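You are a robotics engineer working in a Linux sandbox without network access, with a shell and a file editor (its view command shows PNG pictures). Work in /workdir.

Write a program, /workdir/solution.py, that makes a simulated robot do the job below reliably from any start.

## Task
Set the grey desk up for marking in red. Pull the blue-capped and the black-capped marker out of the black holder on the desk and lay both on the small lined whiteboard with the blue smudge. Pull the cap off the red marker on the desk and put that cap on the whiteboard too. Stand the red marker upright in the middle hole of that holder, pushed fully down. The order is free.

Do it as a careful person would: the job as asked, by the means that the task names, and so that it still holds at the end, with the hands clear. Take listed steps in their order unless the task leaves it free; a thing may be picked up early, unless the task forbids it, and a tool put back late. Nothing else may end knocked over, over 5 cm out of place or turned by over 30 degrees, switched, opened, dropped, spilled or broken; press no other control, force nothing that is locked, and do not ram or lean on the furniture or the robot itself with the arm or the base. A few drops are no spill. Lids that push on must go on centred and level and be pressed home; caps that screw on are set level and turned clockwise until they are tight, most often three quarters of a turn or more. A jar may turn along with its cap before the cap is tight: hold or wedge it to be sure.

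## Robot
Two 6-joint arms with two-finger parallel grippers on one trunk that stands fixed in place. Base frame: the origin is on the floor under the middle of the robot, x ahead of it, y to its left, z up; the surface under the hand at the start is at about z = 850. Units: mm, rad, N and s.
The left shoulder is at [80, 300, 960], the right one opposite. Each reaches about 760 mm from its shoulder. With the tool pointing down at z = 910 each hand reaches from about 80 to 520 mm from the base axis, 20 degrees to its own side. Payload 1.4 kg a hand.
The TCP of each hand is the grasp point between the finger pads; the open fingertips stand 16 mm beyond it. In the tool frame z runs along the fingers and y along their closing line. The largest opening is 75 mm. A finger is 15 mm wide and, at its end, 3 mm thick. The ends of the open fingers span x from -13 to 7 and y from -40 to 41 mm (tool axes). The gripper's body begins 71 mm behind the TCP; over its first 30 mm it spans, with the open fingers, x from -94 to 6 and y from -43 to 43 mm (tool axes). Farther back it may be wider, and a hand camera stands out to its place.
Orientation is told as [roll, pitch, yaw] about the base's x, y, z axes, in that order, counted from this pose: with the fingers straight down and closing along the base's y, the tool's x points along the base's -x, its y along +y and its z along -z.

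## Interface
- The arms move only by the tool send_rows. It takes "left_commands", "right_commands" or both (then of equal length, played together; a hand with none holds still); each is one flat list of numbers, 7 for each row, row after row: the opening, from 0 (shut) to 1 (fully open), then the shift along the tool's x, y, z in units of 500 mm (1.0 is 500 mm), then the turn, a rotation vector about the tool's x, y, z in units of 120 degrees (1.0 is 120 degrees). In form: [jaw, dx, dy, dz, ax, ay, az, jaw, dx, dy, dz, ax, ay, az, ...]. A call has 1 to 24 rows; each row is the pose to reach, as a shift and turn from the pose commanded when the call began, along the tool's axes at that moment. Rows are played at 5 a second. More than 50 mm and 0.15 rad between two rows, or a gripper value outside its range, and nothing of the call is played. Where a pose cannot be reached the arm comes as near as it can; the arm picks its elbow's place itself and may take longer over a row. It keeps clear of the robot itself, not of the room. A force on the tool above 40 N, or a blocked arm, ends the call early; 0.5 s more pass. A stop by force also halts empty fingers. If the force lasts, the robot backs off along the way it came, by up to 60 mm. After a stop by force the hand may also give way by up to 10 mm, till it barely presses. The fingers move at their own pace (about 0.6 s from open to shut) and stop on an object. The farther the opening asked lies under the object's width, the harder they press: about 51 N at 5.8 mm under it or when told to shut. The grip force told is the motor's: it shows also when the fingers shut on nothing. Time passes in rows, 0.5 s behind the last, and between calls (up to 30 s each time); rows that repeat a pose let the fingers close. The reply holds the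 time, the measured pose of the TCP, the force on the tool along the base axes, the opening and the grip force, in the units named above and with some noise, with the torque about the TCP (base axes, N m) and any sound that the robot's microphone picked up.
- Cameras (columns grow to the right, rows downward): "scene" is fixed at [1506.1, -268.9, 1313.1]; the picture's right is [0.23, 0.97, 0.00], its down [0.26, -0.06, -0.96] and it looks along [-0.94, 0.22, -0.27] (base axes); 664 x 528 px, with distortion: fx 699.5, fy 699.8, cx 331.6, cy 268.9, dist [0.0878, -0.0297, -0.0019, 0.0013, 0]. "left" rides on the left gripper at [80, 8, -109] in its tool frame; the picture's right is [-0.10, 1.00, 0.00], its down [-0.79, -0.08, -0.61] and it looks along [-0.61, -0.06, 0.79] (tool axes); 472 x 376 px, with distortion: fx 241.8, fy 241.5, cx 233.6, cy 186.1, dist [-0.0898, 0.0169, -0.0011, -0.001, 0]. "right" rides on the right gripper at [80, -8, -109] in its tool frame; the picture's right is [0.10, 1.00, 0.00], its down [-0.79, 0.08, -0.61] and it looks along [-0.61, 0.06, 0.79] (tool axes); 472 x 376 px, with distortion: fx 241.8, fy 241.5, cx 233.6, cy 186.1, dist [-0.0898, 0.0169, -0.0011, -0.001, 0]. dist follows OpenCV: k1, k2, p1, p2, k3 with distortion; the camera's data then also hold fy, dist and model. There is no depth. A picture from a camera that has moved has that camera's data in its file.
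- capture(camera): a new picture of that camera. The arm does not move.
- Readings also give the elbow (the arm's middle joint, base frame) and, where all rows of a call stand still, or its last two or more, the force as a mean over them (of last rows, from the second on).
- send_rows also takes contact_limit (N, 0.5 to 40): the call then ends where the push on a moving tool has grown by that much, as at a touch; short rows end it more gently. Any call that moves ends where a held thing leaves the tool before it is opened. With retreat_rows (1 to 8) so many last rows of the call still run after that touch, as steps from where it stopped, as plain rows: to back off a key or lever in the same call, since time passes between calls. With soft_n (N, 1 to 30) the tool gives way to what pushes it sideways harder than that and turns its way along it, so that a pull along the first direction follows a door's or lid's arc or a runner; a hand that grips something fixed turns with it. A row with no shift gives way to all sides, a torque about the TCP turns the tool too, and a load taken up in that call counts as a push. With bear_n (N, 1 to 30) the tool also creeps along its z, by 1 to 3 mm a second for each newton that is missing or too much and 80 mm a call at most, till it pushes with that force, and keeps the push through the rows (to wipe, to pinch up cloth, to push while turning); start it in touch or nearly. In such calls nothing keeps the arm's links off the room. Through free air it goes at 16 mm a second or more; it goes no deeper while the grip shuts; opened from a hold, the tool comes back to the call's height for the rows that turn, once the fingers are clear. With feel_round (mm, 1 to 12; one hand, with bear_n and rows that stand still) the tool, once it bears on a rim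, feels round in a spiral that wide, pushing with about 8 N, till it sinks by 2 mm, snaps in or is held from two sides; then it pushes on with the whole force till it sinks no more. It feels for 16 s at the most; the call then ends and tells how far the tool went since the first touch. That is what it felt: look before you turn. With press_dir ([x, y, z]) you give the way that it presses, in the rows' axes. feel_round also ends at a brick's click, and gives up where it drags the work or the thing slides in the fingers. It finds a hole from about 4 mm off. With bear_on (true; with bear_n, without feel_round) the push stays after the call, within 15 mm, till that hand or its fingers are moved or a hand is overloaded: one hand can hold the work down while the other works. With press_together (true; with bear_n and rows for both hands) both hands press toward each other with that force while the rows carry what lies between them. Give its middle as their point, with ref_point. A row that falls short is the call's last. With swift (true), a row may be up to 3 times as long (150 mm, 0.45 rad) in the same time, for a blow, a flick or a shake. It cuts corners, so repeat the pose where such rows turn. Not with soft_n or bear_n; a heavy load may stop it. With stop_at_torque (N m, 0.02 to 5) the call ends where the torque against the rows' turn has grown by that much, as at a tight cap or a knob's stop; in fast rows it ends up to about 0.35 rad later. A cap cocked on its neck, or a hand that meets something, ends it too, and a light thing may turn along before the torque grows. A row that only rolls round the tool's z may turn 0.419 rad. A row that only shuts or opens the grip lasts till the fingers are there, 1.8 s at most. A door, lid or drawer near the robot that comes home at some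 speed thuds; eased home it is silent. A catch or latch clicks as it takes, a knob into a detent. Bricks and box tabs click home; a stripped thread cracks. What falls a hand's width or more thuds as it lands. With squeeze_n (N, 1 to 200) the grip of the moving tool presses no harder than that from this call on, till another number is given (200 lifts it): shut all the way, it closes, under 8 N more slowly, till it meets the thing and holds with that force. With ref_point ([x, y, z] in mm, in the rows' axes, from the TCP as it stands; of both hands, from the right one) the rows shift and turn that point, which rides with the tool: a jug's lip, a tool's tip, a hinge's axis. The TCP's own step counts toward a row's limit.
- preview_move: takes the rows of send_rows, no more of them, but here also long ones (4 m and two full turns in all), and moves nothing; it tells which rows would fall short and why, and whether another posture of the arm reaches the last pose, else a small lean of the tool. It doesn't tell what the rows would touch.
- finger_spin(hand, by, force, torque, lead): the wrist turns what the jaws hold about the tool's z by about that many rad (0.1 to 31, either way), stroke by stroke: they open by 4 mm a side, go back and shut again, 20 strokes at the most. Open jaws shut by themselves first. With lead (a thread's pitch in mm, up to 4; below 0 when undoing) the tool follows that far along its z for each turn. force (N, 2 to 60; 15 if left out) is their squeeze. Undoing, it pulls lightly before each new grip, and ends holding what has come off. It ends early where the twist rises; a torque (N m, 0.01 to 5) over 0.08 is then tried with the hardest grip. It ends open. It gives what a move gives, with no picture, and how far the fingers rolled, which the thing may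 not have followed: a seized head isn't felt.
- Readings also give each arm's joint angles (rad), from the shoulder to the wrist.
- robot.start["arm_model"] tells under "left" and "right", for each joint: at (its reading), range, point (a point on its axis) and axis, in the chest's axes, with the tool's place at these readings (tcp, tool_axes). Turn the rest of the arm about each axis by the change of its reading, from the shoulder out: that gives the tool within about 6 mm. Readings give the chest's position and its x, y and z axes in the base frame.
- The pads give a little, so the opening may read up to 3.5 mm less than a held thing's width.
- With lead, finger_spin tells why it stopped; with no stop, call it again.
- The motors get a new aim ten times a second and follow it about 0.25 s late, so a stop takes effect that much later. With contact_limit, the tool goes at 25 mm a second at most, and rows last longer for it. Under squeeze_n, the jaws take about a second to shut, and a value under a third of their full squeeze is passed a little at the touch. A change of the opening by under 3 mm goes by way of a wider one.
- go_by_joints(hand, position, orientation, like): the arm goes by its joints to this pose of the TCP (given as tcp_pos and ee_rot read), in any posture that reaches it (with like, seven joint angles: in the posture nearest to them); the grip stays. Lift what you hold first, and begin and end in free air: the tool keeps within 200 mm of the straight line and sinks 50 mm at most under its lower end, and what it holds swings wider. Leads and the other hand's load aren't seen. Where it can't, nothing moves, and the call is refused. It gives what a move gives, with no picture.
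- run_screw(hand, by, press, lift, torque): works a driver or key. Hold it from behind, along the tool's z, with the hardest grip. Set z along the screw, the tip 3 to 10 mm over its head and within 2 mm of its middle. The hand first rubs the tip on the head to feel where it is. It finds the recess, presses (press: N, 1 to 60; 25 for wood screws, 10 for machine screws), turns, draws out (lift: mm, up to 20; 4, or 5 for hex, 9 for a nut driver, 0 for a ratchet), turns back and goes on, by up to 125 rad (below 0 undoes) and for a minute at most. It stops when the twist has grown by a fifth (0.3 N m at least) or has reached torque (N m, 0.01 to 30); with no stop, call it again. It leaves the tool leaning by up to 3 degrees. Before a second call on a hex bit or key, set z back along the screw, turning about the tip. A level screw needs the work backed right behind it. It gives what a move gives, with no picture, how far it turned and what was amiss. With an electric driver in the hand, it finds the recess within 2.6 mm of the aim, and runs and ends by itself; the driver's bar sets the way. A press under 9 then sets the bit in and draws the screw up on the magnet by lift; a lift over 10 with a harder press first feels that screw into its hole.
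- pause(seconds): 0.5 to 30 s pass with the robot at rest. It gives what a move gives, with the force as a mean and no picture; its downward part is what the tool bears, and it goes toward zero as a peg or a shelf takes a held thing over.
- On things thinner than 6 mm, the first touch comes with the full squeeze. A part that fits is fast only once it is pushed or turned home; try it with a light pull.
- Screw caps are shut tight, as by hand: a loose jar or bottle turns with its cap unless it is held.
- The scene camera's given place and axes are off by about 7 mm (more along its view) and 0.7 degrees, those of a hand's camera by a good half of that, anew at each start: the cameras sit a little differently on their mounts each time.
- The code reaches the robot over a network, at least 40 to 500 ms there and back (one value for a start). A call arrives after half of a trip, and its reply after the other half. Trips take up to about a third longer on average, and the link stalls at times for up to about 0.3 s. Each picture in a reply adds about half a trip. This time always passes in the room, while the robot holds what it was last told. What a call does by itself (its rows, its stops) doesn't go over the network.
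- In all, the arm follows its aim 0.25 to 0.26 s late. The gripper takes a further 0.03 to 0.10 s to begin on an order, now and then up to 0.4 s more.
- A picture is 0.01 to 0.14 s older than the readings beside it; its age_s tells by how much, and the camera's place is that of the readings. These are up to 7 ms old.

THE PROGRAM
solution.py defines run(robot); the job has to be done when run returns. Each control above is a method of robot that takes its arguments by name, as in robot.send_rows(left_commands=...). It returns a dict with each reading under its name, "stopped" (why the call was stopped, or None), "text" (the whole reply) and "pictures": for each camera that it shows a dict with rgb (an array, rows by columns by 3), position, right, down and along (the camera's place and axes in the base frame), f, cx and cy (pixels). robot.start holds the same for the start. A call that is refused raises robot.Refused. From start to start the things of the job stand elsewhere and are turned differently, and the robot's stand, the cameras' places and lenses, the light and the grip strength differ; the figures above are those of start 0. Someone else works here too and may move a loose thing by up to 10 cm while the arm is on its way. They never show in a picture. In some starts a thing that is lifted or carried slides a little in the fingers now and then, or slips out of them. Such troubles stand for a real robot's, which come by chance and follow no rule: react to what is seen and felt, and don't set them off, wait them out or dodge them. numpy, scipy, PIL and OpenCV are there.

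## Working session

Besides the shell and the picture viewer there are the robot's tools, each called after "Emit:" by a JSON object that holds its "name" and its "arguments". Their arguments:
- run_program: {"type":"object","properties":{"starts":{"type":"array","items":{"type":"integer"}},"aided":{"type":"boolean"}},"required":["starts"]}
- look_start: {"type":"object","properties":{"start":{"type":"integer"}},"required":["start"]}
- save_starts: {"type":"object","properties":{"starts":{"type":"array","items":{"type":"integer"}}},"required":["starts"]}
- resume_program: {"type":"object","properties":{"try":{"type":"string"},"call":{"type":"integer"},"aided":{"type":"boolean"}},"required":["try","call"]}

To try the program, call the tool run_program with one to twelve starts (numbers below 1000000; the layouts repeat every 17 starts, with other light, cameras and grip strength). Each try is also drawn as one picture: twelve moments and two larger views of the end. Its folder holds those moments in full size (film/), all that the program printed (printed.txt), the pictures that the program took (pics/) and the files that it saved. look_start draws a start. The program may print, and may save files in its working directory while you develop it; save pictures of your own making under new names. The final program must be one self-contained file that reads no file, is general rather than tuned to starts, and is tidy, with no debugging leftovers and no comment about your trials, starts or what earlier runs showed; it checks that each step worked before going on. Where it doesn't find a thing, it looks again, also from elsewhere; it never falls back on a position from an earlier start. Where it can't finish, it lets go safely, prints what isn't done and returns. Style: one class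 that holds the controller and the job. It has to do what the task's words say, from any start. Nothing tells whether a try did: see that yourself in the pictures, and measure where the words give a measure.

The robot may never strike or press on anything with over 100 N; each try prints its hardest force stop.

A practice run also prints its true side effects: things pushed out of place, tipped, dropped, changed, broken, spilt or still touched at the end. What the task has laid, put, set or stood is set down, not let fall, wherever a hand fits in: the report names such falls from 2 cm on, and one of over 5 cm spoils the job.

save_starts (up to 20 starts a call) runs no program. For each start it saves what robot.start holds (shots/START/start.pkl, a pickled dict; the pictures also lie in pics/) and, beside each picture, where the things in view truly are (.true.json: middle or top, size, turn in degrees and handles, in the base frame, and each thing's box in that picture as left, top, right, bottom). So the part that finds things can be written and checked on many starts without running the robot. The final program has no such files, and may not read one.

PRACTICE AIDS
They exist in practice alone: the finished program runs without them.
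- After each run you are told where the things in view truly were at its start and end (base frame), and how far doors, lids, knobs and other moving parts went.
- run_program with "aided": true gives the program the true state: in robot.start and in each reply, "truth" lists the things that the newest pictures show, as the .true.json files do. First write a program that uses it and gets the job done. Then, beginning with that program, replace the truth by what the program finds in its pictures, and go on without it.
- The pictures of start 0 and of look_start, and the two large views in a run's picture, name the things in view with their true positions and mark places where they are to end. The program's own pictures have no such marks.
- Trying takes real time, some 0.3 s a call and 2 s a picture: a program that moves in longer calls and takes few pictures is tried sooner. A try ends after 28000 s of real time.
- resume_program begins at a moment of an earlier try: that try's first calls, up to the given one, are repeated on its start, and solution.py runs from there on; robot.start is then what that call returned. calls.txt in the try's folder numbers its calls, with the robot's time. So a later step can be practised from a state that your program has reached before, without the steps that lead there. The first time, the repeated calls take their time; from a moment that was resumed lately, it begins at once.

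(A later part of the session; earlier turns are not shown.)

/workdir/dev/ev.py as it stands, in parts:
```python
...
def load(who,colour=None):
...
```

Emit:
{"name": "run_program", "arguments": {"starts": [204,205,206,208,210,211,212,217], "aided": true}}

```text
start 204: the program ran to its end; ended at 278 s after 203 calls; force stops 1, the hardest at 40 N; side effects: none; picture: runs/021_start204/film.png
truly, at the start (base frame, mm): blue marker middle [600.0, -43.0, 948.0], turned -90.0 degrees; lap whiteboard middle [463.0, 185.0, 852.0], turned -92.0 degrees; black marker middle [600.0, -120.0, 948.0], turned -50.0 degrees; red marker middle [519.0, -134.0, 856.0], turned 0.0 degrees; lap whiteboard top [463.0, 185.0, 855.0], turned -92.0 degrees; desk marker holder second hole top [600.0, -81.0, 882.0], turned -90.0 degrees; marker cap middle [519.0, -78.0, 857.0], turned 0.0 degrees; marker cap middle [600.0, -120.0, 1004.0], turned -50.0 degrees; desk marker holder middle [600.0, -70.0, 881.0], turned -90.0 degrees; marker cap middle [600.0, -43.0, 1004.0], turned -90.0 degrees; board eraser middle [710.0, 65.0, 865.0], turned -6.0 degrees; board cleaner spray middle [720.0, 505.0, 962.0], turned 60.0 degrees
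truly, at the end (base frame, mm): blue marker middle [450.0, 178.0, 861.0], turned -167.0 degrees; lap whiteboard middle [463.0, 185.0, 852.0], turned -92.0 degrees; black marker middle [515.0, 194.0, 861.0], turned 3.0 degrees; red marker middle [602.0, -80.0, 948.0], turned -103.0 degrees; lap whiteboard top [463.0, 185.0, 855.0], turned -92.0 degrees; desk marker holder second hole top [600.0, -81.0, 882.0], turned -90.0 degrees; marker cap middle [515.0, 250.0, 862.0], turned 3.0 degrees; marker cap middle [402.0, 132.0, 862.0], turned 0.0 degrees; marker cap middle [460.0, 122.0, 862.0], turned -167.0 degrees; desk marker holder middle [600.0, -70.0, 881.0], turned -90.0 degrees; board cleaner spray middle [720.0, 505.0, 962.0], turned 60.0 degrees; board eraser middle [710.0, 65.0, 865.0], turned -6.0 degrees; pendant reset key middle [752.0, -534.0, 897.0], slid to -0.0 (shut 0.0, open 2.0); teach pendant middle [799.0, -513.0, 881.0], turned -89.0 degrees; used paper cup middle [825.0, 510.0, 906.0], turned -90.0 degrees
truly, parts that move: board cleaner spray trigger turns from 0 (shut) to 20 (open) degrees: -0 at the start, -0 to -0 on the way, -0 at the end; pendant reset key slides from 0 (shut) to 2 (open) mm: -0 at the start, -0 to -0 on the way, -0 at the end; laptop space bar slides from 0 (shut) to 2 (open) mm: -0 at the start, -0 to -0 on the way, -0 at the end
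   FAULT [37] blue lay travel 0 0.7
Could not lay blue on the whiteboard: blue slipped out of the fingers.
   !! [129] heard: pop
   FAULT [134] cap lay travel 0 0.5
   !! [134] heard: thud, thud
Could not lay cap on the whiteboard: cap slipped out of the fingers.
   !! [155] stopped (left hand): the force on the tool passed its limit at 40 N (the readings are from after the stop); the commanded pose is now the measured one
The desk is set up.
calls 204 pictures 77 real s 869 cpu 38

start 205: the program ran to its end; ended at 1090 s after 552 calls; force stops 0; side effects: none; picture: runs/021_start205/film.png
truly, at the start (base frame, mm): blue marker middle [600.0, -93.0, 948.0], turned -90.0 degrees; lap whiteboard middle [468.0, 86.0, 852.0], turned 2.0 degrees; black marker middle [600.0, -170.0, 948.0], turned -50.0 degrees; red marker middle [519.0, -184.0, 856.0], turned 0.0 degrees; lap whiteboard top [468.0, 86.0, 855.0], turned 2.0 degrees; desk marker holder second hole top [600.0, -131.0, 882.0], turned -90.0 degrees; marker cap middle [519.0, -128.0, 857.0], turned 0.0 degrees; marker cap middle [600.0, -170.0, 1004.0], turned -50.0 degrees; desk marker holder middle [600.0, -120.0, 881.0], turned -90.0 degrees; marker cap middle [600.0, -93.0, 1004.0], turned -90.0 degrees; board cleaner spray middle [720.0, 455.0, 962.0], turned 60.0 degrees; board eraser middle [710.0, 15.0, 865.0], turned -6.0 degrees
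truly, at the end (base frame, mm): blue marker middle [506.0, 126.0, 861.0], turned 140.0 degrees; lap whiteboard middle [468.0, 86.0, 852.0], turned 2.0 degrees; black marker middle [401.0, 88.0, 861.0], turned 163.0 degrees; red marker middle [596.0, -125.0, 948.0], turned -141.0 degrees; lap whiteboard top [468.0, 86.0, 855.0], turned 2.0 degrees; desk marker holder second hole top [594.0, -124.0, 882.0], turned -86.0 degrees; marker cap middle [470.0, 83.0, 862.0], turned 140.0 degrees; desk marker holder middle [593.0, -113.0, 881.0], turned -86.0 degrees; marker cap middle [503.0, 42.0, 862.0], turned -42.0 degrees; marker cap middle [382.0, 35.0, 862.0], turned 163.0 degrees; board eraser middle [710.0, 15.0, 865.0], turned -6.0 degrees; pendant reset key middle [752.0, -584.0, 897.0], slid to -0.0 (shut 0.0, open 2.0)
truly, parts that move: board cleaner spray trigger turns from 0 (shut) to 20 (open) degrees: -0 at the start, -0 to -0 on the way, -0 at the end; pendant reset key slides from 0 (shut) to 2 (open) mm: -0 at the start, -0 to -0 on the way, -0 at the end; laptop space bar slides from 0 (shut) to 2 (open) mm: -0 at the start, -0 to -0 on the way, -0 at the end
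   FAULT [33] blue pull steer 0 0.6
   !! [103] heard: pop
   FAULT [105] open red park 0 0.5
Could not lay cap on the whiteboard: red slipped out of the fingers.
Could not stand red in the middle hole: red is not where it was seen.
Could not stand red in the middle hole: red is not where it was seen.
Could not stand red in the middle hole: red was not found.
Could not stand red in the middle hole: red was not found.
Could not stand red in the middle hole: red is not where it was seen.
Could not stand red in the middle hole: red is not where it was seen.
Could not stand red in the middle hole: red is not where it was seen.
Could not stand red in the middle hole: red is not where it was seen.
Could not stand red in the middle hole: red was not found.
Could not stand red in the middle hole: the left hand cannot reach there.
Could not stand red in the middle hole: red was not found.
The desk is set up.
calls 553 pictures 224 real s 1710 cpu 229

start 206: the program ran to its end; ended at 332 s after 262 calls; force stops 0; side effects: none; picture: runs/021_start206/film.png
truly, at the start (base frame, mm): blue marker middle [550.0, -43.0, 948.0], turned -90.0 degrees; lap whiteboard middle [442.0, 252.0, 852.0], turned 2.0 degrees; black marker middle [550.0, -120.0, 948.0], turned -50.0 degrees; red marker middle [469.0, -134.0, 856.0], turned 0.0 degrees; lap whiteboard top [442.0, 252.0, 855.0], turned 2.0 degrees; desk marker holder second hole top [550.0, -81.0, 882.0], turned -90.0 degrees; marker cap middle [469.0, -78.0, 857.0], turned 0.0 degrees; marker cap middle [550.0, -120.0, 1004.0], turned -50.0 degrees; desk marker holder middle [550.0, -70.0, 881.0], turned -90.0 degrees; marker cap middle [550.0, -43.0, 1004.0], turned -90.0 degrees; board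 cleaner spray middle [670.0, 505.0, 962.0], turned 60.0 degrees; board eraser middle [660.0, 65.0, 865.0], turned -6.0 degrees; pendant reset key middle [702.0, -534.0, 897.0], slid to -0.0 (shut 0.0, open 2.0); teach pendant middle [749.0, -513.0, 881.0], turned -89.0 degrees; used paper cup middle [775.0, 510.0, 906.0], turned -90.0 degrees
truly, at the end (base frame, mm): blue marker middle [428.0, 231.0, 861.0], turned -40.0 degrees; lap whiteboard middle [442.0, 252.0, 852.0], turned 2.0 degrees; black marker middle [499.0, 230.0, 861.0], turned 139.0 degrees; red marker middle [553.0, -80.0, 948.0], turned -43.0 degrees; lap whiteboard top [442.0, 252.0, 855.0], turned 2.0 degrees; desk marker holder second hole top [551.0, -81.0, 882.0], turned -89.0 degrees; marker cap middle [464.0, 273.0, 862.0], turned -40.0 degrees; marker cap middle [383.0, 311.0, 862.0], turned 89.0 degrees; marker cap middle [536.0, 273.0, 862.0], turned 139.0 degrees; desk marker holder middle [551.0, -69.0, 881.0], turned -89.0 degrees; board cleaner spray trigger middle [655.0, 478.0, 1030.0], turned to -0.0 degrees (shut 0.0, open 20.0); board cleaner spray middle [670.0, 505.0, 962.0], turned 60.0 degrees; board eraser middle [660.0, 65.0, 865.0], turned -6.0 degrees; pendant reset key middle [702.0, -534.0, 897.0], slid to -0.0 (shut 0.0, open 2.0); teach pendant middle [749.0, -513.0, 881.0], turned -89.0 degrees; used paper cup middle [775.0, 510.0, 906.0], turned -90.0 degrees
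truly, parts that move: pendant reset key slides from 0 (shut) to 2 (open) mm: -0 at the start, -0 to -0 on the way, -0 at the end; board cleaner spray trigger turns from 0 (shut) to 20 (open) degrees: -0 at the start, -0 to -0 on the way, -0 at the end; laptop space bar slides from 0 (shut) to 2 (open) mm: -0 at the start, -0 to -0 on the way, -0 at the end
   FAULT [65] black lay travel 0 0.15
   !! [65] heard: thud
Could not lay black on the whiteboard: black slipped out of the fingers.
   FAULT [118] red uncap travel 0 0.6
   !! [118] heard: thud
Could not pull the cap off red: red slipped out of the fingers.
   !! [213] heard: pop
The desk is set up.
calls 263 pictures 91 real s 937 cpu 43

start 208: the program ran to its end; ended at 334 s after 232 calls; force stops 0; side effects: desk marker black was dropped, not set down; black marker was let fall 6 cm into its place; picture: runs/021_start208/film.png
truly, at the start (base frame, mm): blue marker middle [600.0, -43.0, 948.0], turned -90.0 degrees; lap whiteboard middle [466.0, 182.0, 852.0], turned 0.0 degrees; black marker middle [600.0, -120.0, 948.0], turned -50.0 degrees; red marker middle [519.0, -134.0, 856.0], turned 0.0 degrees; lap whiteboard top [466.0, 182.0, 855.0], turned 0.0 degrees; desk marker holder second hole top [600.0, -81.0, 882.0], turned -90.0 degrees; marker cap middle [519.0, -78.0, 857.0], turned 0.0 degrees; marker cap middle [600.0, -120.0, 1004.0], turned -50.0 degrees; desk marker holder middle [600.0, -70.0, 881.0], turned -90.0 degrees; marker cap middle [600.0, -43.0, 1004.0], turned -90.0 degrees; board cleaner spray middle [720.0, 505.0, 962.0], turned 60.0 degrees; board eraser middle [710.0, 65.0, 865.0], turned -6.0 degrees; pendant reset key middle [752.0, -534.0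, 897.0], slid to -0.0 (shut 0.0, open 2.0)
truly, at the end (base frame, mm): blue marker middle [450.0, 177.0, 861.0], turned -39.0 degrees; lap whiteboard middle [465.0, 182.0, 852.0], turned 0.0 degrees; black marker middle [534.0, 186.0, 861.0], turned 150.0 degrees; red marker middle [602.0, -80.0, 948.0], turned 46.0 degrees; lap whiteboard top [465.0, 182.0, 855.0], turned 0.0 degrees; desk marker holder second hole top [600.0, -81.0, 882.0], turned -90.0 degrees; marker cap middle [486.0, 220.0, 862.0], turned -39.0 degrees; marker cap middle [389.0, 213.0, 862.0], turned 81.0 degrees; marker cap middle [506.0, 137.0, 862.0], turned 150.0 degrees; desk marker holder middle [600.0, -70.0, 881.0], turned -90.0 degrees; board cleaner spray middle [720.0, 505.0, 962.0], turned 60.0 degrees; board eraser middle [710.0, 65.0, 865.0], turned -6.0 degrees; pendant reset key middle [752.0, -534.0, 897.0], slid to -0.0 (shut 0.0, open 2.0); teach pendant middle [799.0, -513.0, 881.0], turned -89.0 degrees; used paper cup middle [825.0, 510.0, 906.0], turned -90.0 degrees
truly, parts that move: pendant reset key slides from 0 (shut) to 2 (open) mm: -0 at the start, -0 to -0 on the way, -0 at the end; board cleaner spray trigger turns from 0 (shut) to 20 (open) degrees: -0 at the start, -0 to -0 on the way, -0 at the end; laptop space bar slides from 0 (shut) to 2 (open) mm: -0 at the start, -0 to -0 on the way, -0 at the end
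   FAULT [65] black lay travel 0 0.8
Could not lay black on the whiteboard: black slipped out of the fingers.
   !! [129] heard: pop
   FAULT [147] open red stand_red travel 0 0.5
Could not stand red in the middle hole: red slipped out of the fingers.
The desk is set up.
calls 233 pictures 87 real s 848 cpu 41

start 210: the program ran to its end; ended at 391 s after 238 calls; force stops 0; side effects: none; picture: runs/021_start210/film.png
truly, at the start (base frame, mm): blue marker middle [550.0, -43.0, 948.0], turned -90.0 degrees; lap whiteboard middle [465.0, 188.0, 852.0], turned -93.0 degrees; black marker middle [550.0, -120.0, 948.0], turned -50.0 degrees; red marker middle [469.0, -134.0, 856.0], turned 0.0 degrees; lap whiteboard top [465.0, 188.0, 855.0], turned -93.0 degrees; desk marker holder second hole top [550.0, -81.0, 882.0], turned -90.0 degrees; marker cap middle [469.0, -78.0, 857.0], turned 0.0 degrees; marker cap middle [550.0, -120.0, 1004.0], turned -50.0 degrees; desk marker holder middle [550.0, -70.0, 881.0], turned -90.0 degrees; marker cap middle [550.0, -43.0, 1004.0], turned -90.0 degrees; board eraser middle [660.0, 65.0, 865.0], turned -6.0 degrees; board cleaner spray middle [670.0, 505.0, 962.0], turned 60.0 degrees; pendant reset key middle [702.0, -534.0, 897.0], slid to -0.0 (shut 0.0, open 2.0); teach pendant middle [749.0, -513.0, 881.0], turned -89.0 degrees; used paper cup middle [775.0, 510.0, 906.0], turned -90.0 degrees
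truly, at the end (base frame, mm): blue marker middle [478.0, 181.0, 861.0], turned -161.0 degrees; lap whiteboard middle [465.0, 188.0, 852.0], turned -93.0 degrees; black marker middle [415.0, 170.0, 861.0], turned 160.0 degrees; red marker middle [552.0, -80.0, 948.0], turned 1.0 degrees; lap whiteboard top [465.0, 188.0, 855.0], turned -93.0 degrees; desk marker holder second hole top [550.0, -81.0, 882.0], turned -90.0 degrees; marker cap middle [495.0, 264.0, 862.0], turned 21.0 degrees; marker cap middle [497.0, 128.0, 862.0], turned -161.0 degrees; marker cap middle [398.0, 116.0, 862.0], turned 160.0 degrees; desk marker holder middle [550.0, -70.0, 881.0], turned -90.0 degrees; board cleaner spray middle [670.0, 505.0, 962.0], turned 60.0 degrees; board eraser middle [660.0, 65.0, 865.0], turned -6.0 degrees; pendant reset key middle [702.0, -534.0, 897.0], slid to -0.0 (shut 0.0, open 2.0); teach pendant middle [749.0, -513.0, 881.0], turned -89.0 degrees; used paper cup middle [775.0, 510.0, 906.0], turned -90.0 degrees
truly, parts that move: pendant reset key slides from 0 (shut) to 2 (open) mm: -0 at the start, -0 to -0 on the way, -0 at the end; board cleaner spray trigger turns from 0 (shut) to 20 (open) degrees: -0 at the start, -0 to -0 on the way, -0 at the end; laptop space bar slides from 0 (shut) to 2 (open) mm: -0 at the start, -0 to -0 on the way, -0 at the end
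   FAULT [38] blue lay travel 0 0.4
Could not lay blue on the whiteboard: blue slipped out of the fingers.
   FAULT [120] red uncap travel 0 1.0
   !! [120] heard: thud
Could not pull the cap off red: red slipped out of the fingers.
   !! [187] heard: pop
The desk is set up.
calls 239 pictures 82 real s 911 cpu 39

start 211: the program ran to its end; ended at 373 s after 223 calls; force stops 0; side effects: desk holder was pushed out of place; picture: runs/021_start211/film.png
truly, at the start (base frame, mm): blue marker middle [550.0, -43.0, 948.0], turned -90.0 degrees; lap whiteboard middle [438.0, 208.0, 852.0], turned -104.0 degrees; black marker middle [550.0, -120.0, 948.0], turned -50.0 degrees; red marker middle [469.0, -134.0, 856.0], turned 0.0 degrees; lap whiteboard top [438.0, 208.0, 855.0], turned -104.0 degrees; desk marker holder second hole top [550.0, -81.0, 882.0], turned -90.0 degrees; marker cap middle [469.0, -78.0, 857.0], turned 0.0 degrees; marker cap middle [550.0, -120.0, 1004.0], turned -50.0 degrees; desk marker holder middle [550.0, -70.0, 881.0], turned -90.0 degrees; marker cap middle [550.0, -43.0, 1004.0], turned -90.0 degrees; board cleaner spray middle [670.0, 505.0, 962.0], turned 60.0 degrees; board eraser middle [660.0, 65.0, 865.0], turned -6.0 degrees; pendant reset key middle [702.0, -534.0, 897.0], slid to -0.0 (shut 0.0, open 2.0); teach pendant middle [749.0, -513.0, 881.0], turned -89.0 degrees; used paper cup middle [775.0, 510.0, 906.0], turned -90.0 degrees
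truly, at the end (base frame, mm): blue marker middle [442.0, 202.0, 861.0], turned -19.0 degrees; lap whiteboard middle [435.0, 208.0, 852.0], turned -104.0 degrees; black marker middle [408.0, 231.0, 861.0], turned -18.0 degrees; red marker middle [449.0, -272.0, 948.0], turned -127.0 degrees; lap whiteboard top [435.0, 208.0, 855.0], turned -104.0 degrees; desk marker holder second hole top [446.0, -273.0, 882.0], turned -106.0 degrees; marker cap middle [426.0, 284.0, 862.0], turned -18.0 degrees; marker cap middle [460.0, 255.0, 862.0], turned -19.0 degrees; desk marker holder middle [450.0, -262.0, 881.0], turned -106.0 degrees; marker cap middle [477.0, 167.0, 862.0], turned -20.0 degrees; board cleaner spray trigger middle [655.0, 478.0, 1030.0], turned to -0.0 degrees (shut 0.0, open 20.0); board cleaner spray middle [670.0, 505.0, 962.0], turned 60.0 degrees; board eraser middle [660.0, 65.0, 865.0], turned -6.0 degrees; pendant reset key middle [702.0, -534.0, 897.0], slid to -0.0 (shut 0.0, open 2.0); used paper cup middle [775.0, 510.0, 906.0], turned -90.0 degrees
truly, parts that move: pendant reset key slides from 0 (shut) to 2 (open) mm: -0 at the start, -0 to -0 on the way, -0 at the end; board cleaner spray trigger turns from 0 (shut) to 20 (open) degrees: -0 at the start, -0 to -0 on the way, -0 at the end; laptop space bar slides from 0 (shut) to 2 (open) mm: -0 at the start, -0 to -0 on the way, -0 at the end
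   FAULT [67] black pull steer 0 0.3
Could not lay black on the whiteboard: black slipped out of the fingers.
   !! [135] heard: pop
   FAULT [159] open red stand_red steer 0 0.9
Could not stand red in the middle hole: red slipped out of the fingers.
The desk is set up.
calls 224 pictures 85 real s 981 cpu 49

start 212: the program ran to its end; ended at 324 s after 211 calls; force stops 0; side effects: none; picture: runs/021_start212/film.png
truly, at the start (base frame, mm): blue marker middle [600.0, -93.0, 948.0], turned -90.0 degrees; lap whiteboard middle [471.0, 176.0, 852.0], turned 104.0 degrees; black marker middle [600.0, -170.0, 948.0], turned -50.0 degrees; red marker middle [519.0, -184.0, 856.0], turned 0.0 degrees; lap whiteboard top [471.0, 176.0, 855.0], turned 104.0 degrees; desk marker holder second hole top [600.0, -131.0, 882.0], turned -90.0 degrees; marker cap middle [519.0, -128.0, 857.0], turned 0.0 degrees; marker cap middle [600.0, -170.0, 1004.0], turned -50.0 degrees; desk marker holder middle [600.0, -120.0, 881.0], turned -90.0 degrees; marker cap middle [600.0, -93.0, 1004.0], turned -90.0 degrees; board cleaner spray middle [720.0, 455.0, 962.0], turned 60.0 degrees; board eraser middle [710.0, 15.0, 865.0], turned -6.0 degrees
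truly, at the end (base frame, mm): blue marker middle [455.0, 170.0, 861.0], turned -9.0 degrees; lap whiteboard middle [471.0, 176.0, 852.0], turned 104.0 degrees; black marker middle [511.0, 172.0, 861.0], turned 173.0 degrees; red marker middle [601.0, -128.0, 948.0], turned -138.0 degrees; lap whiteboard top [471.0, 176.0, 855.0], turned 104.0 degrees; desk marker holder second hole top [600.0, -129.0, 882.0], turned -91.0 degrees; marker cap middle [412.0, 242.0, 862.0], turned 21.0 degrees; marker cap middle [464.0, 226.0, 862.0], turned -9.0 degrees; marker cap middle [501.0, 117.0, 862.0], turned 173.0 degrees; desk marker holder middle [600.0, -117.0, 881.0], turned -91.0 degrees; board cleaner spray trigger middle [705.0, 428.0, 1030.0], turned to -0.0 degrees (shut 0.0, open 20.0); board cleaner spray middle [720.0, 455.0, 962.0], turned 60.0 degrees; board eraser middle [710.0, 15.0, 865.0], turned -6.0 degrees; used paper cup middle [825.0, 460.0, 906.0], turned -90.0 degrees; pendant reset key middle [752.0, -584.0, 897.0], slid to -0.0 (shut 0.0, open 2.0)
truly, parts that move: board cleaner spray trigger turns from 0 (shut) to 20 (open) degrees: -0 at the start, -0 to -0 on the way, -0 at the end; pendant reset key slides from 0 (shut) to 2 (open) mm: -0 at the start, -0 to -0 on the way, -0 at the end; laptop space bar slides from 0 (shut) to 2 (open) mm: -0 at the start, -0 to -0 on the way, -0 at the end; pendant teach switch turns from 0 (shut) to 70 (open) degrees: 0 at the start, 0 to 0 on the way, 0 at the end
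   FAULT [63] black pull steer 0 0.45
   !! [104] heard: pop
   FAULT [122] open red stand_red travel 0 0.4
Could not stand red in the middle hole: red slipped out of the fingers.
The desk is set up.
calls 212 pictures 79 real s 815 cpu 37

start 217: the program ran to its end; ended at 356 s after 232 calls; force stops 0; side effects: desk marker blue/cap was dropped, not set down; picture: runs/021_start217/film.png
truly, at the start (base frame, mm): blue marker middle [550.0, 7.0, 948.0], turned -90.0 degrees; lap whiteboard middle [456.0, 301.0, 852.0], turned -172.0 degrees; black marker middle [550.0, -70.0, 948.0], turned -50.0 degrees; red marker middle [469.0, -84.0, 856.0], turned 0.0 degrees; lap whiteboard top [456.0, 301.0, 855.0], turned -172.0 degrees; desk marker holder second hole top [550.0, -31.0, 882.0], turned -90.0 degrees; marker cap middle [469.0, -28.0, 857.0], turned 0.0 degrees; marker cap middle [550.0, -70.0, 1004.0], turned -50.0 degrees; desk marker holder middle [550.0, -20.0, 881.0], turned -90.0 degrees; board eraser middle [660.0, 115.0, 865.0], turned -6.0 degrees; marker cap middle [550.0, 7.0, 1004.0], turned -90.0 degrees; pendant reset key middle [702.0, -484.0, 897.0], slid to -0.0 (shut 0.0, open 2.0); board cleaner spray middle [670.0, 555.0, 962.0], turned 60.0 degrees; teach pendant middle [749.0, -463.0, 881.0], turned -89.0 degrees
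truly, at the end (base frame, mm): blue marker middle [448.0, 296.0, 861.0], turned 39.0 degrees; lap whiteboard middle [456.0, 301.0, 852.0], turned -172.0 degrees; black marker middle [401.0, 299.0, 861.0], turned -139.0 degrees; red marker middle [552.0, -30.0, 948.0], turned 97.0 degrees; lap whiteboard top [456.0, 301.0, 855.0], turned -172.0 degrees; desk marker holder second hole top [550.0, -31.0, 882.0], turned -90.0 degrees; marker cap middle [438.0, 257.0, 862.0], turned -139.0 degrees; marker cap middle [412.0, 339.0, 862.0], turned 39.0 degrees; marker cap middle [483.0, 335.0, 862.0], turned 50.0 degrees; board eraser middle [660.0, 115.0, 865.0], turned -6.0 degrees; board cleaner spray trigger middle [655.0, 528.0, 1030.0], turned to -0.0 degrees (shut 0.0, open 20.0); desk marker holder middle [550.0, -20.0, 881.0], turned -90.0 degrees; pendant reset key middle [702.0, -484.0, 897.0], slid to -0.0 (shut 0.0, open 2.0); board cleaner spray middle [670.0, 555.0, 962.0], turned 60.0 degrees; teach pendant middle [749.0, -463.0, 881.0], turned -89.0 degrees; used paper cup middle [775.0, 560.0, 906.0], turned -90.0 degrees
truly, parts that move: pendant reset key slides from 0 (shut) to 2 (open) mm: -0 at the start, -0 to -0 on the way, -0 at the end; board cleaner spray trigger turns from 0 (shut) to 20 (open) degrees: -0 at the start, -0 to -0 on the way, -0 at the end; laptop space bar slides from 0 (shut) to 2 (open) mm: -0 at the start, -0 to -0 on the way, -0 at the end; pendant teach switch turns from 0 (shut) to 70 (open) degrees: 0 at the start, 0 to 0 on the way, 0 at the end
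   FAULT [35] blue pull steer 0 0.5
   !! [35] heard: thud
Could not lay blue on the whiteboard: blue slipped out of the fingers.
   !! [126] heard: pop
   FAULT [144] open red stand_red travel 0 0.2
   !! [144] stopped in row 7 (right hand): the held thing left the tool; the commanded pose is now the measured one
Could not stand red in the middle hole: red slipped out of the fingers.
The desk is set up.
calls 233 pictures 84 real s 936 cpu 40
```

```bash
cd /workdir/runs/021_start211 && ls && grep -n "FAULT" debug.txt; awk '/FAULT \[159\]/{f=1} f' debug.txt | cut -c1-220 | head -90
```

```text
calls.txt
debug.txt
film
film.png
log.pkl
pics
printed.txt
solution.py
92:   FAULT [67] black pull steer 0 0.3
211:   FAULT [159] open red stand_red steer 0 0.9
   FAULT [159] open red stand_red steer 0 0.9
        T red marker [548.0, -81.0, 948.0] yaw -114.0 tilt 1
Could not stand red in the middle hole: red slipped out of the fingers.
[159] ===== stand red in the middle hole
[160] holder 0.75 [556.57 -82.82 919.7 ] 0.45
[161] holder 0.75 [556.77 -82.89 919.8 ] 0.43
[161] standing red 1.00 [  0.   0. -30.] [-38.5  38.5]
        T red marker [453.0, -279.0, 950.0] yaw -133.0 tilt 14
        T desk marker holder [444.0, -262.0, 884.0] yaw -107.0 tilt 6
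[163] travel right [ 440. -300.  980.] err [17.02 13.14 28.88] route 136 41.42 -7.58
[164] holder 0.00 [556.57 -82.82 912.  ] 0.45
[164] holder 0.40 [ 446.18 -275.44  921.5 ] -17.77
[165] travel left [440. 300. 980.] err [-0.59  0.9  -1.51] route 0 97.49 125.96
        T red marker [432.0, -278.0, 948.0] yaw -127.0 tilt 11
        T desk marker holder [445.0, -263.0, 881.0] yaw -107.0 tilt 0
[168] travel right [ 458.81 -118.86 1014.67] err [ -5.22 -19.77 -13.99] route 0 100.34 78.69
[169] holder 0.55 [ 444.43 -271.09  912.48] -16.76
[170] travel left [ 315.34  -97.59 1046.42] err [-2.15 -1.02  0.6 ] route 27 89.34 30.67
[171] holder 0.52 [ 449.69 -275.27  921.16] -17.53
[172] holder 0.74 [ 445.49 -274.99  915.58] -16.90
[172] sight 2 [1. 1.] 0.75 tail [  2.72   1.23 -29.43] axis [-0.17 -0.09  0.98] c66 [-8.55 -4.71 35.33]
[173] holder 0.52 [ 449.62 -275.28  921.13] -17.55
[174] holder 0.52 [ 449.62 -275.29  921.13] -17.54
[174] standing red 1.00 [  0.   0. -30.] [-38.5  38.5]
[175] travel left [440. 300. 980.] err [ 1.3  -0.91  1.49] route 27 90.86 31.50
[177] travel right [ 346.06 -279.88 1031.68] err [-0.32  3.35  3.25] route 6 111.91 36.20
[178] close_in red 1.00 0.64 [ 426.43 -281.83  955.43] [-0.   -0.04  1.  ] skew [ 2.01 -0.06 -0.05]
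[179] steer right [ 375.11 -285.15  971.87] err [-0.09 -3.76 -4.14] 0.00
[180] close_in red 1.00 0.64 [ 428.17 -279.1   953.34] [ 0.   -0.06  1.  ] skew [ 0.96 -1.08 -0.75]
[181] steer right [ 419.62 -279.64  956.11] err [ 1.11  2.17 -0.16] 0.00
[182] close_in red 1.00 0.37 [ 426.95 -277.38  952.92] [ 0.   -0.05  1.  ] skew [ 1.46 -1.37 -2.53]
[183] steer right [ 418.41 -277.89  955.71] err [ 0.12 -0.81  3.4 ] 0.00
[184] steer right [ 418.41 -277.89  955.71] err [-0.5   1.18 -2.27] 0.00
[185] steer right [ 418.41 -277.89  955.71] err [ 0.11 -0.11  1.31] 0.02
        T red marker [431.0, -278.0, 1020.0] yaw -130.0 tilt 11
[187] steer right [ 418.64 -278.2  1027.22] err [-1.78 -0.6   1.99] 0.00
        T red marker [379.0, -281.0, 1035.0] yaw -130.0 tilt 11
[188] steer right [ 364.01 -280.26 1044.38] err [ 0.06 -0.14  0.12] 0.00
[189] grip red 0.97 0.19 0.55 [-1.6  -0.13 12.86] [-0.85  0.   -0.53] was [0. 0. 9.] [-0.95 -0.   -0.31] slid [-1.6  -0.13 12.86] [-0.85  0.   -0.53]
[190] holder 0.65 [ 449.67 -275.37  921.12] -17.59
        T red marker [450.0, -276.0, 1011.0] yaw -128.0 tilt 7
[191] travel right [ 437.9  -275.75 1028.43] err [ 1.4   0.31 -4.33] route 0 96.99 40.19
[192] travel left [ 351.41 -148.21 1023.95] err [-0.81  1.91 -3.82] route 6 100.08 45.89
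[193] holder 0.65 [ 449.66 -275.36  921.12] -17.59
[194] holder 0.88 [ 443.9  -275.12  915.73] -16.87
[194] sight 2 [1.   0.95] 0.77 tail [ 1.52 -1.56 34.32] axis [ 0.12 -0.01  0.99] c66 [ 9.47 -1.96 99.84]
        T red marker [441.0, -274.0, 997.0] yaw -128.0 tilt 0
[195] steer right [ 429.16 -272.93 1005.56] err [-0.67 -0.53  2.68] 0.02
[196] holder 0.65 [ 449.48 -275.39  921.04] -17.56
[197] holder 0.87 [ 443.78 -275.23  916.12] -16.90
[197] sight 2 [1.   0.97] 0.57 tail [ 0.76 -0.56 18.39] axis [-0.01  0.    1.  ] c66 [ 0.42 -0.47 84.39]
        T red marker [440.0, -273.0, 985.0] yaw -128.0 tilt 0
[198] steer right [ 427.73 -272.9  1000.85] err [-0.44  0.24 -4.8 ] 0.00
[199] steer right [ 427.73 -272.9   996.85] err [-0.07 -0.56 -1.1 ] 0.00
        T red marker [439.0, -273.0, 981.0] yaw -127.0 tilt 0
[200] steer right [ 427.73 -272.9   993.85] err [-1.43  0.44 -1.4 ] 0.00
        T red marker [441.0, -273.0, 984.0] yaw -128.0 tilt 1
[201] steer right [ 427.73 -272.9   993.15] err [0.55 0.33 2.5 ] 0.00
[202] steer right [ 427.73 -272.9   992.45] err [0.48 0.53 2.4 ] 0.02
        T red marker [442.0, -272.0, 970.0] yaw -127.0 tilt 0
[203] steer right [ 427.73 -272.9   982.85] err [ 1.37 -0.36 -1.02] 0.00
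[203] entered [ 1.38 -0.22 -8.02]
        T red marker [442.0, -272.0, 957.0] yaw -127.0 tilt 0
[204] steer right [ 427.73 -272.9   969.85] err [ 1.48  0.94 -2.02] 0.00
        T red marker [443.0, -272.0, 951.0] yaw -127.0 tilt 0
[205] steer right [ 429.21 -271.96  963.83] err [ 0.88  0.2  -1.89] 0.00
        T red marker [442.0, -272.0, 948.0] yaw -127.0 tilt 0
[206] steer right [ 429.21 -271.96  959.83] err [-0.01 -0.7  -0.2 ] 0.00
        T red marker [444.0, -272.0, 948.0] yaw -127.0 tilt 1
[207] steer right [ 429.21 -271.96  955.83] err [1.71 0.7  3.01] 0.00
        T red marker [446.0, -272.0, 948.0] yaw -127.0 tilt 2
        T desk marker holder [449.0, -262.0, 881.0] yaw -106.0 tilt 0
[208] steer right [ 429.21 -271.96  951.83] err [ 3.62 -0.9   6.68] 0.00
[211] holder 0.21 [ 457.24 -275.35  916.88] -32.17
[212] holder 0.74 [ 449.82 -274.68  916.21] -15.56
[212] sight 1 [1.] 0.56 tail [ -5.66  14.53 -27.82] axis [-0.02 -0.03  1.  ] c66 [-7.09 12.54 38.13]
        T red marker [449.0, -272.0, 948.0] yaw -127.0 tilt 0
[214] steer right [ 378.04 -275.22  987.58] err [ 1.45 -0.24  1.18] 0.00
[214] ===== check the desk
[215] travel right [ 350. -350.  980.] err [-0.13  1.62 -3.55] route 0 78.48 38.09
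[216] holder 0.55 [ 453.89 -274.93  920.72] -16.39
[217] travel left [ 375.99 -178.84 1008.96] err [ 1.12 -0.16  0.88] route 0 138.02 70.88
[218] holder 0.55 [ 453.73 -274.92  920.66] -16.38
[219] holder 0.75 [ 450.55 -273.13  916.51] -15.60
[219] sight 2 [1. 1.] 0.73 tail [  3.38   1.41 -30.39] axis [-0.01  0.    1.  ] c66 [ 2.77  1.44 35.61]
[220] whiteboard 0.86 [440.32 207.54 861.78] 75.97
[221] travel left [ 363.49  216.21 1034.94] err [ 0.15 -1.34  0.98] route 0 138.81 70.49
[222] whiteboard 0.77 [436.86 211.64 852.78] 75.85
[222] lying black 1.00 0.88 [410.54 235.98 859.06] [0.31 0.95 0.03]
[222] lying black 0.75 0.16 [ 477.86 -282.03  918.61] [ 0.47 -0.88 -0.  ]
```

View /workdir/runs/021_start211/film.png

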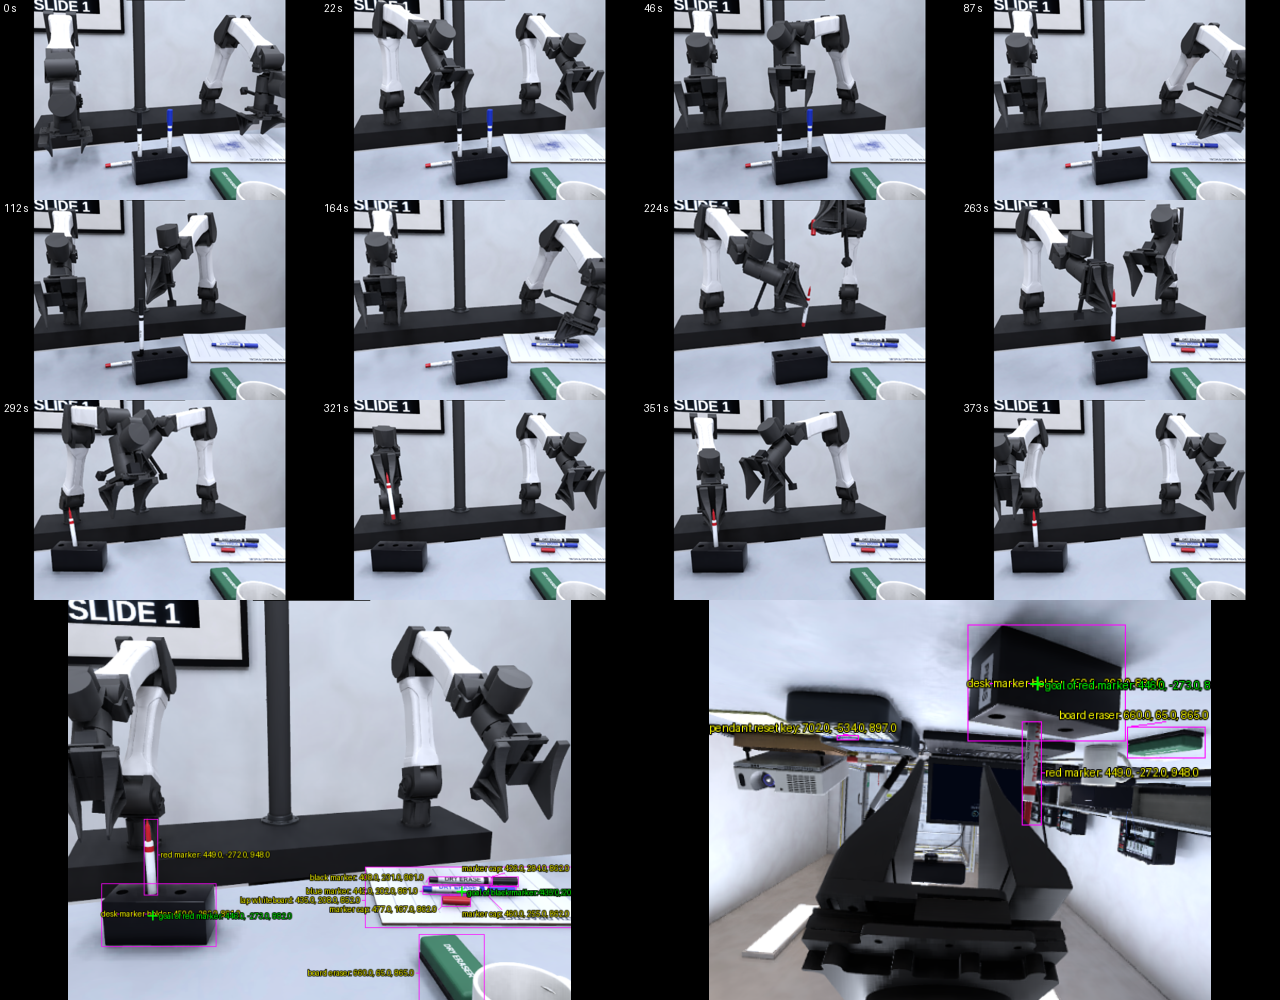

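```bash
cd /workdir/runs && python3 - <<'E'
import pickle
L=pickle.load(open('021_start211/log.pkl','rb'))
for i in range(157,166):
    n,k,o=L[i]; print(i,n,o['right_finger_gap'],o['right_grip_force'],o['right_tcp_pos'],o['stopped'])
E
echo ---208; awk '/FAULT \[65\]/{f=1} f' 021_start208/debug.txt | cut -c1-170 | head -48
echo ---217; awk '/FAULT \[35\]/{f=1} f' 021_start217/debug.txt | cut -c1-170 | grep -v "steer\|holder 0" | head -40
```

```text
---208
   FAULT [65] black lay travel 0 0.8
        T black marker [551.0, 141.0, 861.0] yaw 162.0 tilt 89
Could not lay black on the whiteboard: black slipped out of the fingers.
[65] ===== lay black on the whiteboard
[66] whiteboard 0.74 [466.28 182.13 866.32] 0.13
[67] holder 0.80 [599.6  -82.73 921.92] 0.17
[68] holder 0.79 [599.66 -82.72 921.96] 0.17
[68] standing black [-38.5   0.   38.5]
[70] travel left [ 440.2   189.84 1028.06] err [-0.88  0.14  4.46] route 0 32.96 91.04
[71] lying black 0.97 0.82 [551.58 138.24 858.22] [-0.32 -0.95  0.02]
[71] lying black 0.74 0.37 [612.51 -29.75 927.3 ] [-0.84 -0.54 -0.02]
[71] whiteboard 0.66 [467.26 184.18 852.94] -0.21
[73] travel left [537.71 132.52 911.65] err [ 1.41  0.07 -0.37] route 0 37.48 77.16
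[74] close_in black 1.00 0.77 [549.2  132.78 861.14] [-0.32 -0.95  0.02] skew [-0.09  0.   -0.  ]
[75] steer left [543.1  128.86 882.56] err [-2.49  0.96 -1.1 ] 0.02
[76] close_in black 0.99 0.75 [549.25 132.26 861.18] [-0.32 -0.95  0.03] skew [0.41 0.06 0.04]
[77] steer left [544.36 128.65 877.78] err [ 2.77 -0.25  0.78] 0.00
[78] steer left [544.36 128.65 877.78] err [-2.57  0.59 -0.72] 0.01
[79] steer left [544.36 128.65 877.78] err [-0.86  0.88 -1.02] 0.00
[81] steer left [544.32 128.83 873.35] err [ 1.92 -0.41  1.89] 0.02
[82] steer left [544.32 128.83 869.35] err [ 1.51 -1.7   5.98] 0.00
        T black marker [553.0, 140.0, 861.0] yaw 162.0 tilt 89
        T black marker [547.0, 137.0, 894.0] yaw 162.0 tilt 89
[84] steer left [538.21 125.39 908.1 ] err [ 2.11 -1.14  0.32] 0.03
[85] whiteboard 0.77 [466.1 182.2 866.2] 0.14
[86] grip black 0.97 0.54 0.84 [ 4.34  0.08 13.95] [-0.99 -0.01 -0.14] was [ 2.97  0.   10.42] [-0.99 -0.   -0.14] slid [ 4.34  0.08 13.95] [-0.99 -0.01 -0.14]
        T black marker [526.0, 186.0, 895.0] yaw 151.0 tilt 90
[87] travel left [519.76 178.75 909.16] err [-1.1  -1.89 -1.22] route 0 36.05 71.17
[88] whiteboard 0.82 [466.25 182.13 866.3 ] 0.14
[89] grip black 0.98 0.84 0.82 [ 4.33  0.13 14.04] [-0.99 -0.01 -0.14] was [ 4.34  0.   13.95] [-0.99 -0.   -0.14] slid [ 4.33  0.06 13.99] [-0.99 -0.01 -0.14]
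        T black marker [528.0, 188.0, 878.0] yaw 151.0 tilt 91
[90] steer left [519.85 178.7  888.23] err [0.05 0.23 2.29] 0.00
        T black marker [527.0, 189.0, 874.0] yaw 151.0 tilt 91
[91] steer left [519.89 178.93 886.52] err [-0.3   0.89  0.  ] 0.00
        T black marker [527.0, 189.0, 869.0] yaw 151.0 tilt 91
[92] steer left [519.89 178.93 882.52] err [-0.6  0.4 -1.2] 0.00
        T black marker [528.0, 189.0, 866.0] yaw 151.0 tilt 91
[93] steer left [519.89 178.93 878.52] err [-0.3  0.6 -0.9] 0.01
        T black marker [528.0, 189.0, 862.0] yaw 151.0 tilt 91
[94] steer left [519.89 178.93 874.52] err [-0.2 -0.2 -0.5] 0.02
        T black marker [530.0, 188.0, 862.0] yaw 151.0 tilt 91
[95] steer left [519.89 178.93 870.52] err [ 1.71 -0.91  3.5 ] 0.02
        T black marker [532.0, 187.0, 862.0] yaw 151.0 tilt 91
[96] steer left [519.89 178.93 866.52] err [ 3.73 -1.82  7.09] 0.00
        T black marker [534.0, 186.0, 861.0] yaw 150.0 tilt 89
[98] steer left [514.93 176.07 909.27] err [-0.31  1.25  0.13] 0.01
[98] ===== pull the cap off red
[99] holder 0.80 [599.71 -82.73 921.98] 0.16
---217
   !! [35] heard: thud
        T blue marker [434.0, 88.0, 856.0] yaw 5.0 tilt 89
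Could not lay blue on the whiteboard: blue slipped out of the fingers.
[35] ===== lay blue on the whiteboard
        T blue marker [426.0, 87.0, 856.0] yaw 4.0 tilt 89
[36] whiteboard 0.98 [459.85 301.25 856.25] 7.88
        T blue marker [429.0, 88.0, 856.0] yaw 5.0 tilt 89
[38] standing blue [  0.   38.5 -38.5]
[40] travel left [ 426.5    63.98 1023.04] err [-0.71 -1.4   1.13] route 30 125.76 82.31
[41] lying blue 0.89 0.80 [430.44  88.88 859.81] [-0.12  0.99  0.04]
[41] lying blue 0.00 0.00 [563.12 -51.86 918.5 ] [-0.85  0.52  0.  ]
[43] travel left [424.37  75.52 913.33] err [ 1.26 -1.19 -0.9 ] route 0 40.07 75.96
[44] close_in blue 1.00 0.75 [430.45  90.08 858.44] [-0.09  1.    0.03] skew [-0.08 -0.   -0.  ]
[46] close_in blue 1.00 0.69 [431.45  91.69 858.98] [-0.09  0.99  0.06] skew [-1.6   0.92  0.22]
        T blue marker [427.0, 82.0, 888.0] yaw 5.0 tilt 89
[57] whiteboard 0.97 [460.15 301.03 856.44] 7.89
[58] grip blue 0.99 0.70 0.66 [ 3.49  0.27 11.95] [ 0.99 -0.    0.13] was [ 2.97  0.   10.42] [0.99 0.   0.14] slid [5.29 0.43 8.78] [0.99 0.   0.1 ]
        T blue marker [447.0, 295.0, 894.0] yaw 41.0 tilt 91
[59] travel left [448.34 294.92 907.88] err [-1.33  0.59 -1.97] route 0 30.47 48.84
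[60] whiteboard 0.89 [460.88 300.71 856.7 ] 7.83
[61] grip blue 0.98 0.72 0.72 [ 3.43  0.18 12.16] [0.99 0.   0.14] was [ 3.49  0.   11.95] [ 0.99 -0.    0.13] slid [ 3.43  0.18 12.15] [0.99 0.   0.14]
        T blue marker [450.0, 294.0, 877.0] yaw 42.0 tilt 92
        T blue marker [451.0, 294.0, 874.0] yaw 42.0 tilt 92
        T blue marker [451.0, 294.0, 871.0] yaw 42.0 tilt 92
        T blue marker [451.0, 293.0, 864.0] yaw 42.0 tilt 92
        T blue marker [448.0, 296.0, 862.0] yaw 41.0 tilt 91
[69] ===== lay black on the whiteboard
[70] whiteboard 0.83 [460.28 301.04 856.44] 7.85
[72] standing black 0.87 [  0.  -38.5 -30. ] [ 0.  38.5]
[74] travel left [ 472.23   -9.42 1031.68] err [ 1.1  -1.82  2.46] route 0 31.96 40.66
[75] close_in black 1.00 0.75 [551.89 -69.29 956.68] [ 0.01 -0.01  1.  ] skew [ 0.22  0.32 -0.  ]
[77] close_in black 1.00 0.72 [552.62 -69.84 955.61] [ 0.01 -0.    1.  ] skew [-0.15 -0.15 -0.02]
[79] close_in black 0.96 0.64 [553.2  -68.24 954.95] [0.02 0.   1.  ] skew [ 0.14 -0.87 -1.59]
        T black marker [549.0, -70.0, 1015.0] yaw -52.0 tilt 0
        T black marker [508.0, -38.0, 1033.0] yaw -52.0 tilt 1
[84] whiteboard 0.97 [459.83 301.26 856.25] 7.88
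[85] grip black 0.92 0.41 0.57 [-5.4  -0.01 11.61] [-0.94 -0.   -0.34] was [0. 0. 9.] [-0.95 -0.   -0.31] slid [-5.4  -0.01 11.61] [-0.94 -0.   -0.34]
        T black marker [398.0, 295.0, 898.0] yaw -128.0 tilt 89
[86] travel left [398.26 292.8  909.12] err [ 1.26 -1.62  1.63] route 55 31.74 37.24
[87] whiteboard 0.90 [460.71 300.92 856.59] 7.78Traceback (most recent call last):
  File "<stdin>", line 4, in <module>
KeyError: 'right_finger_gap'
```

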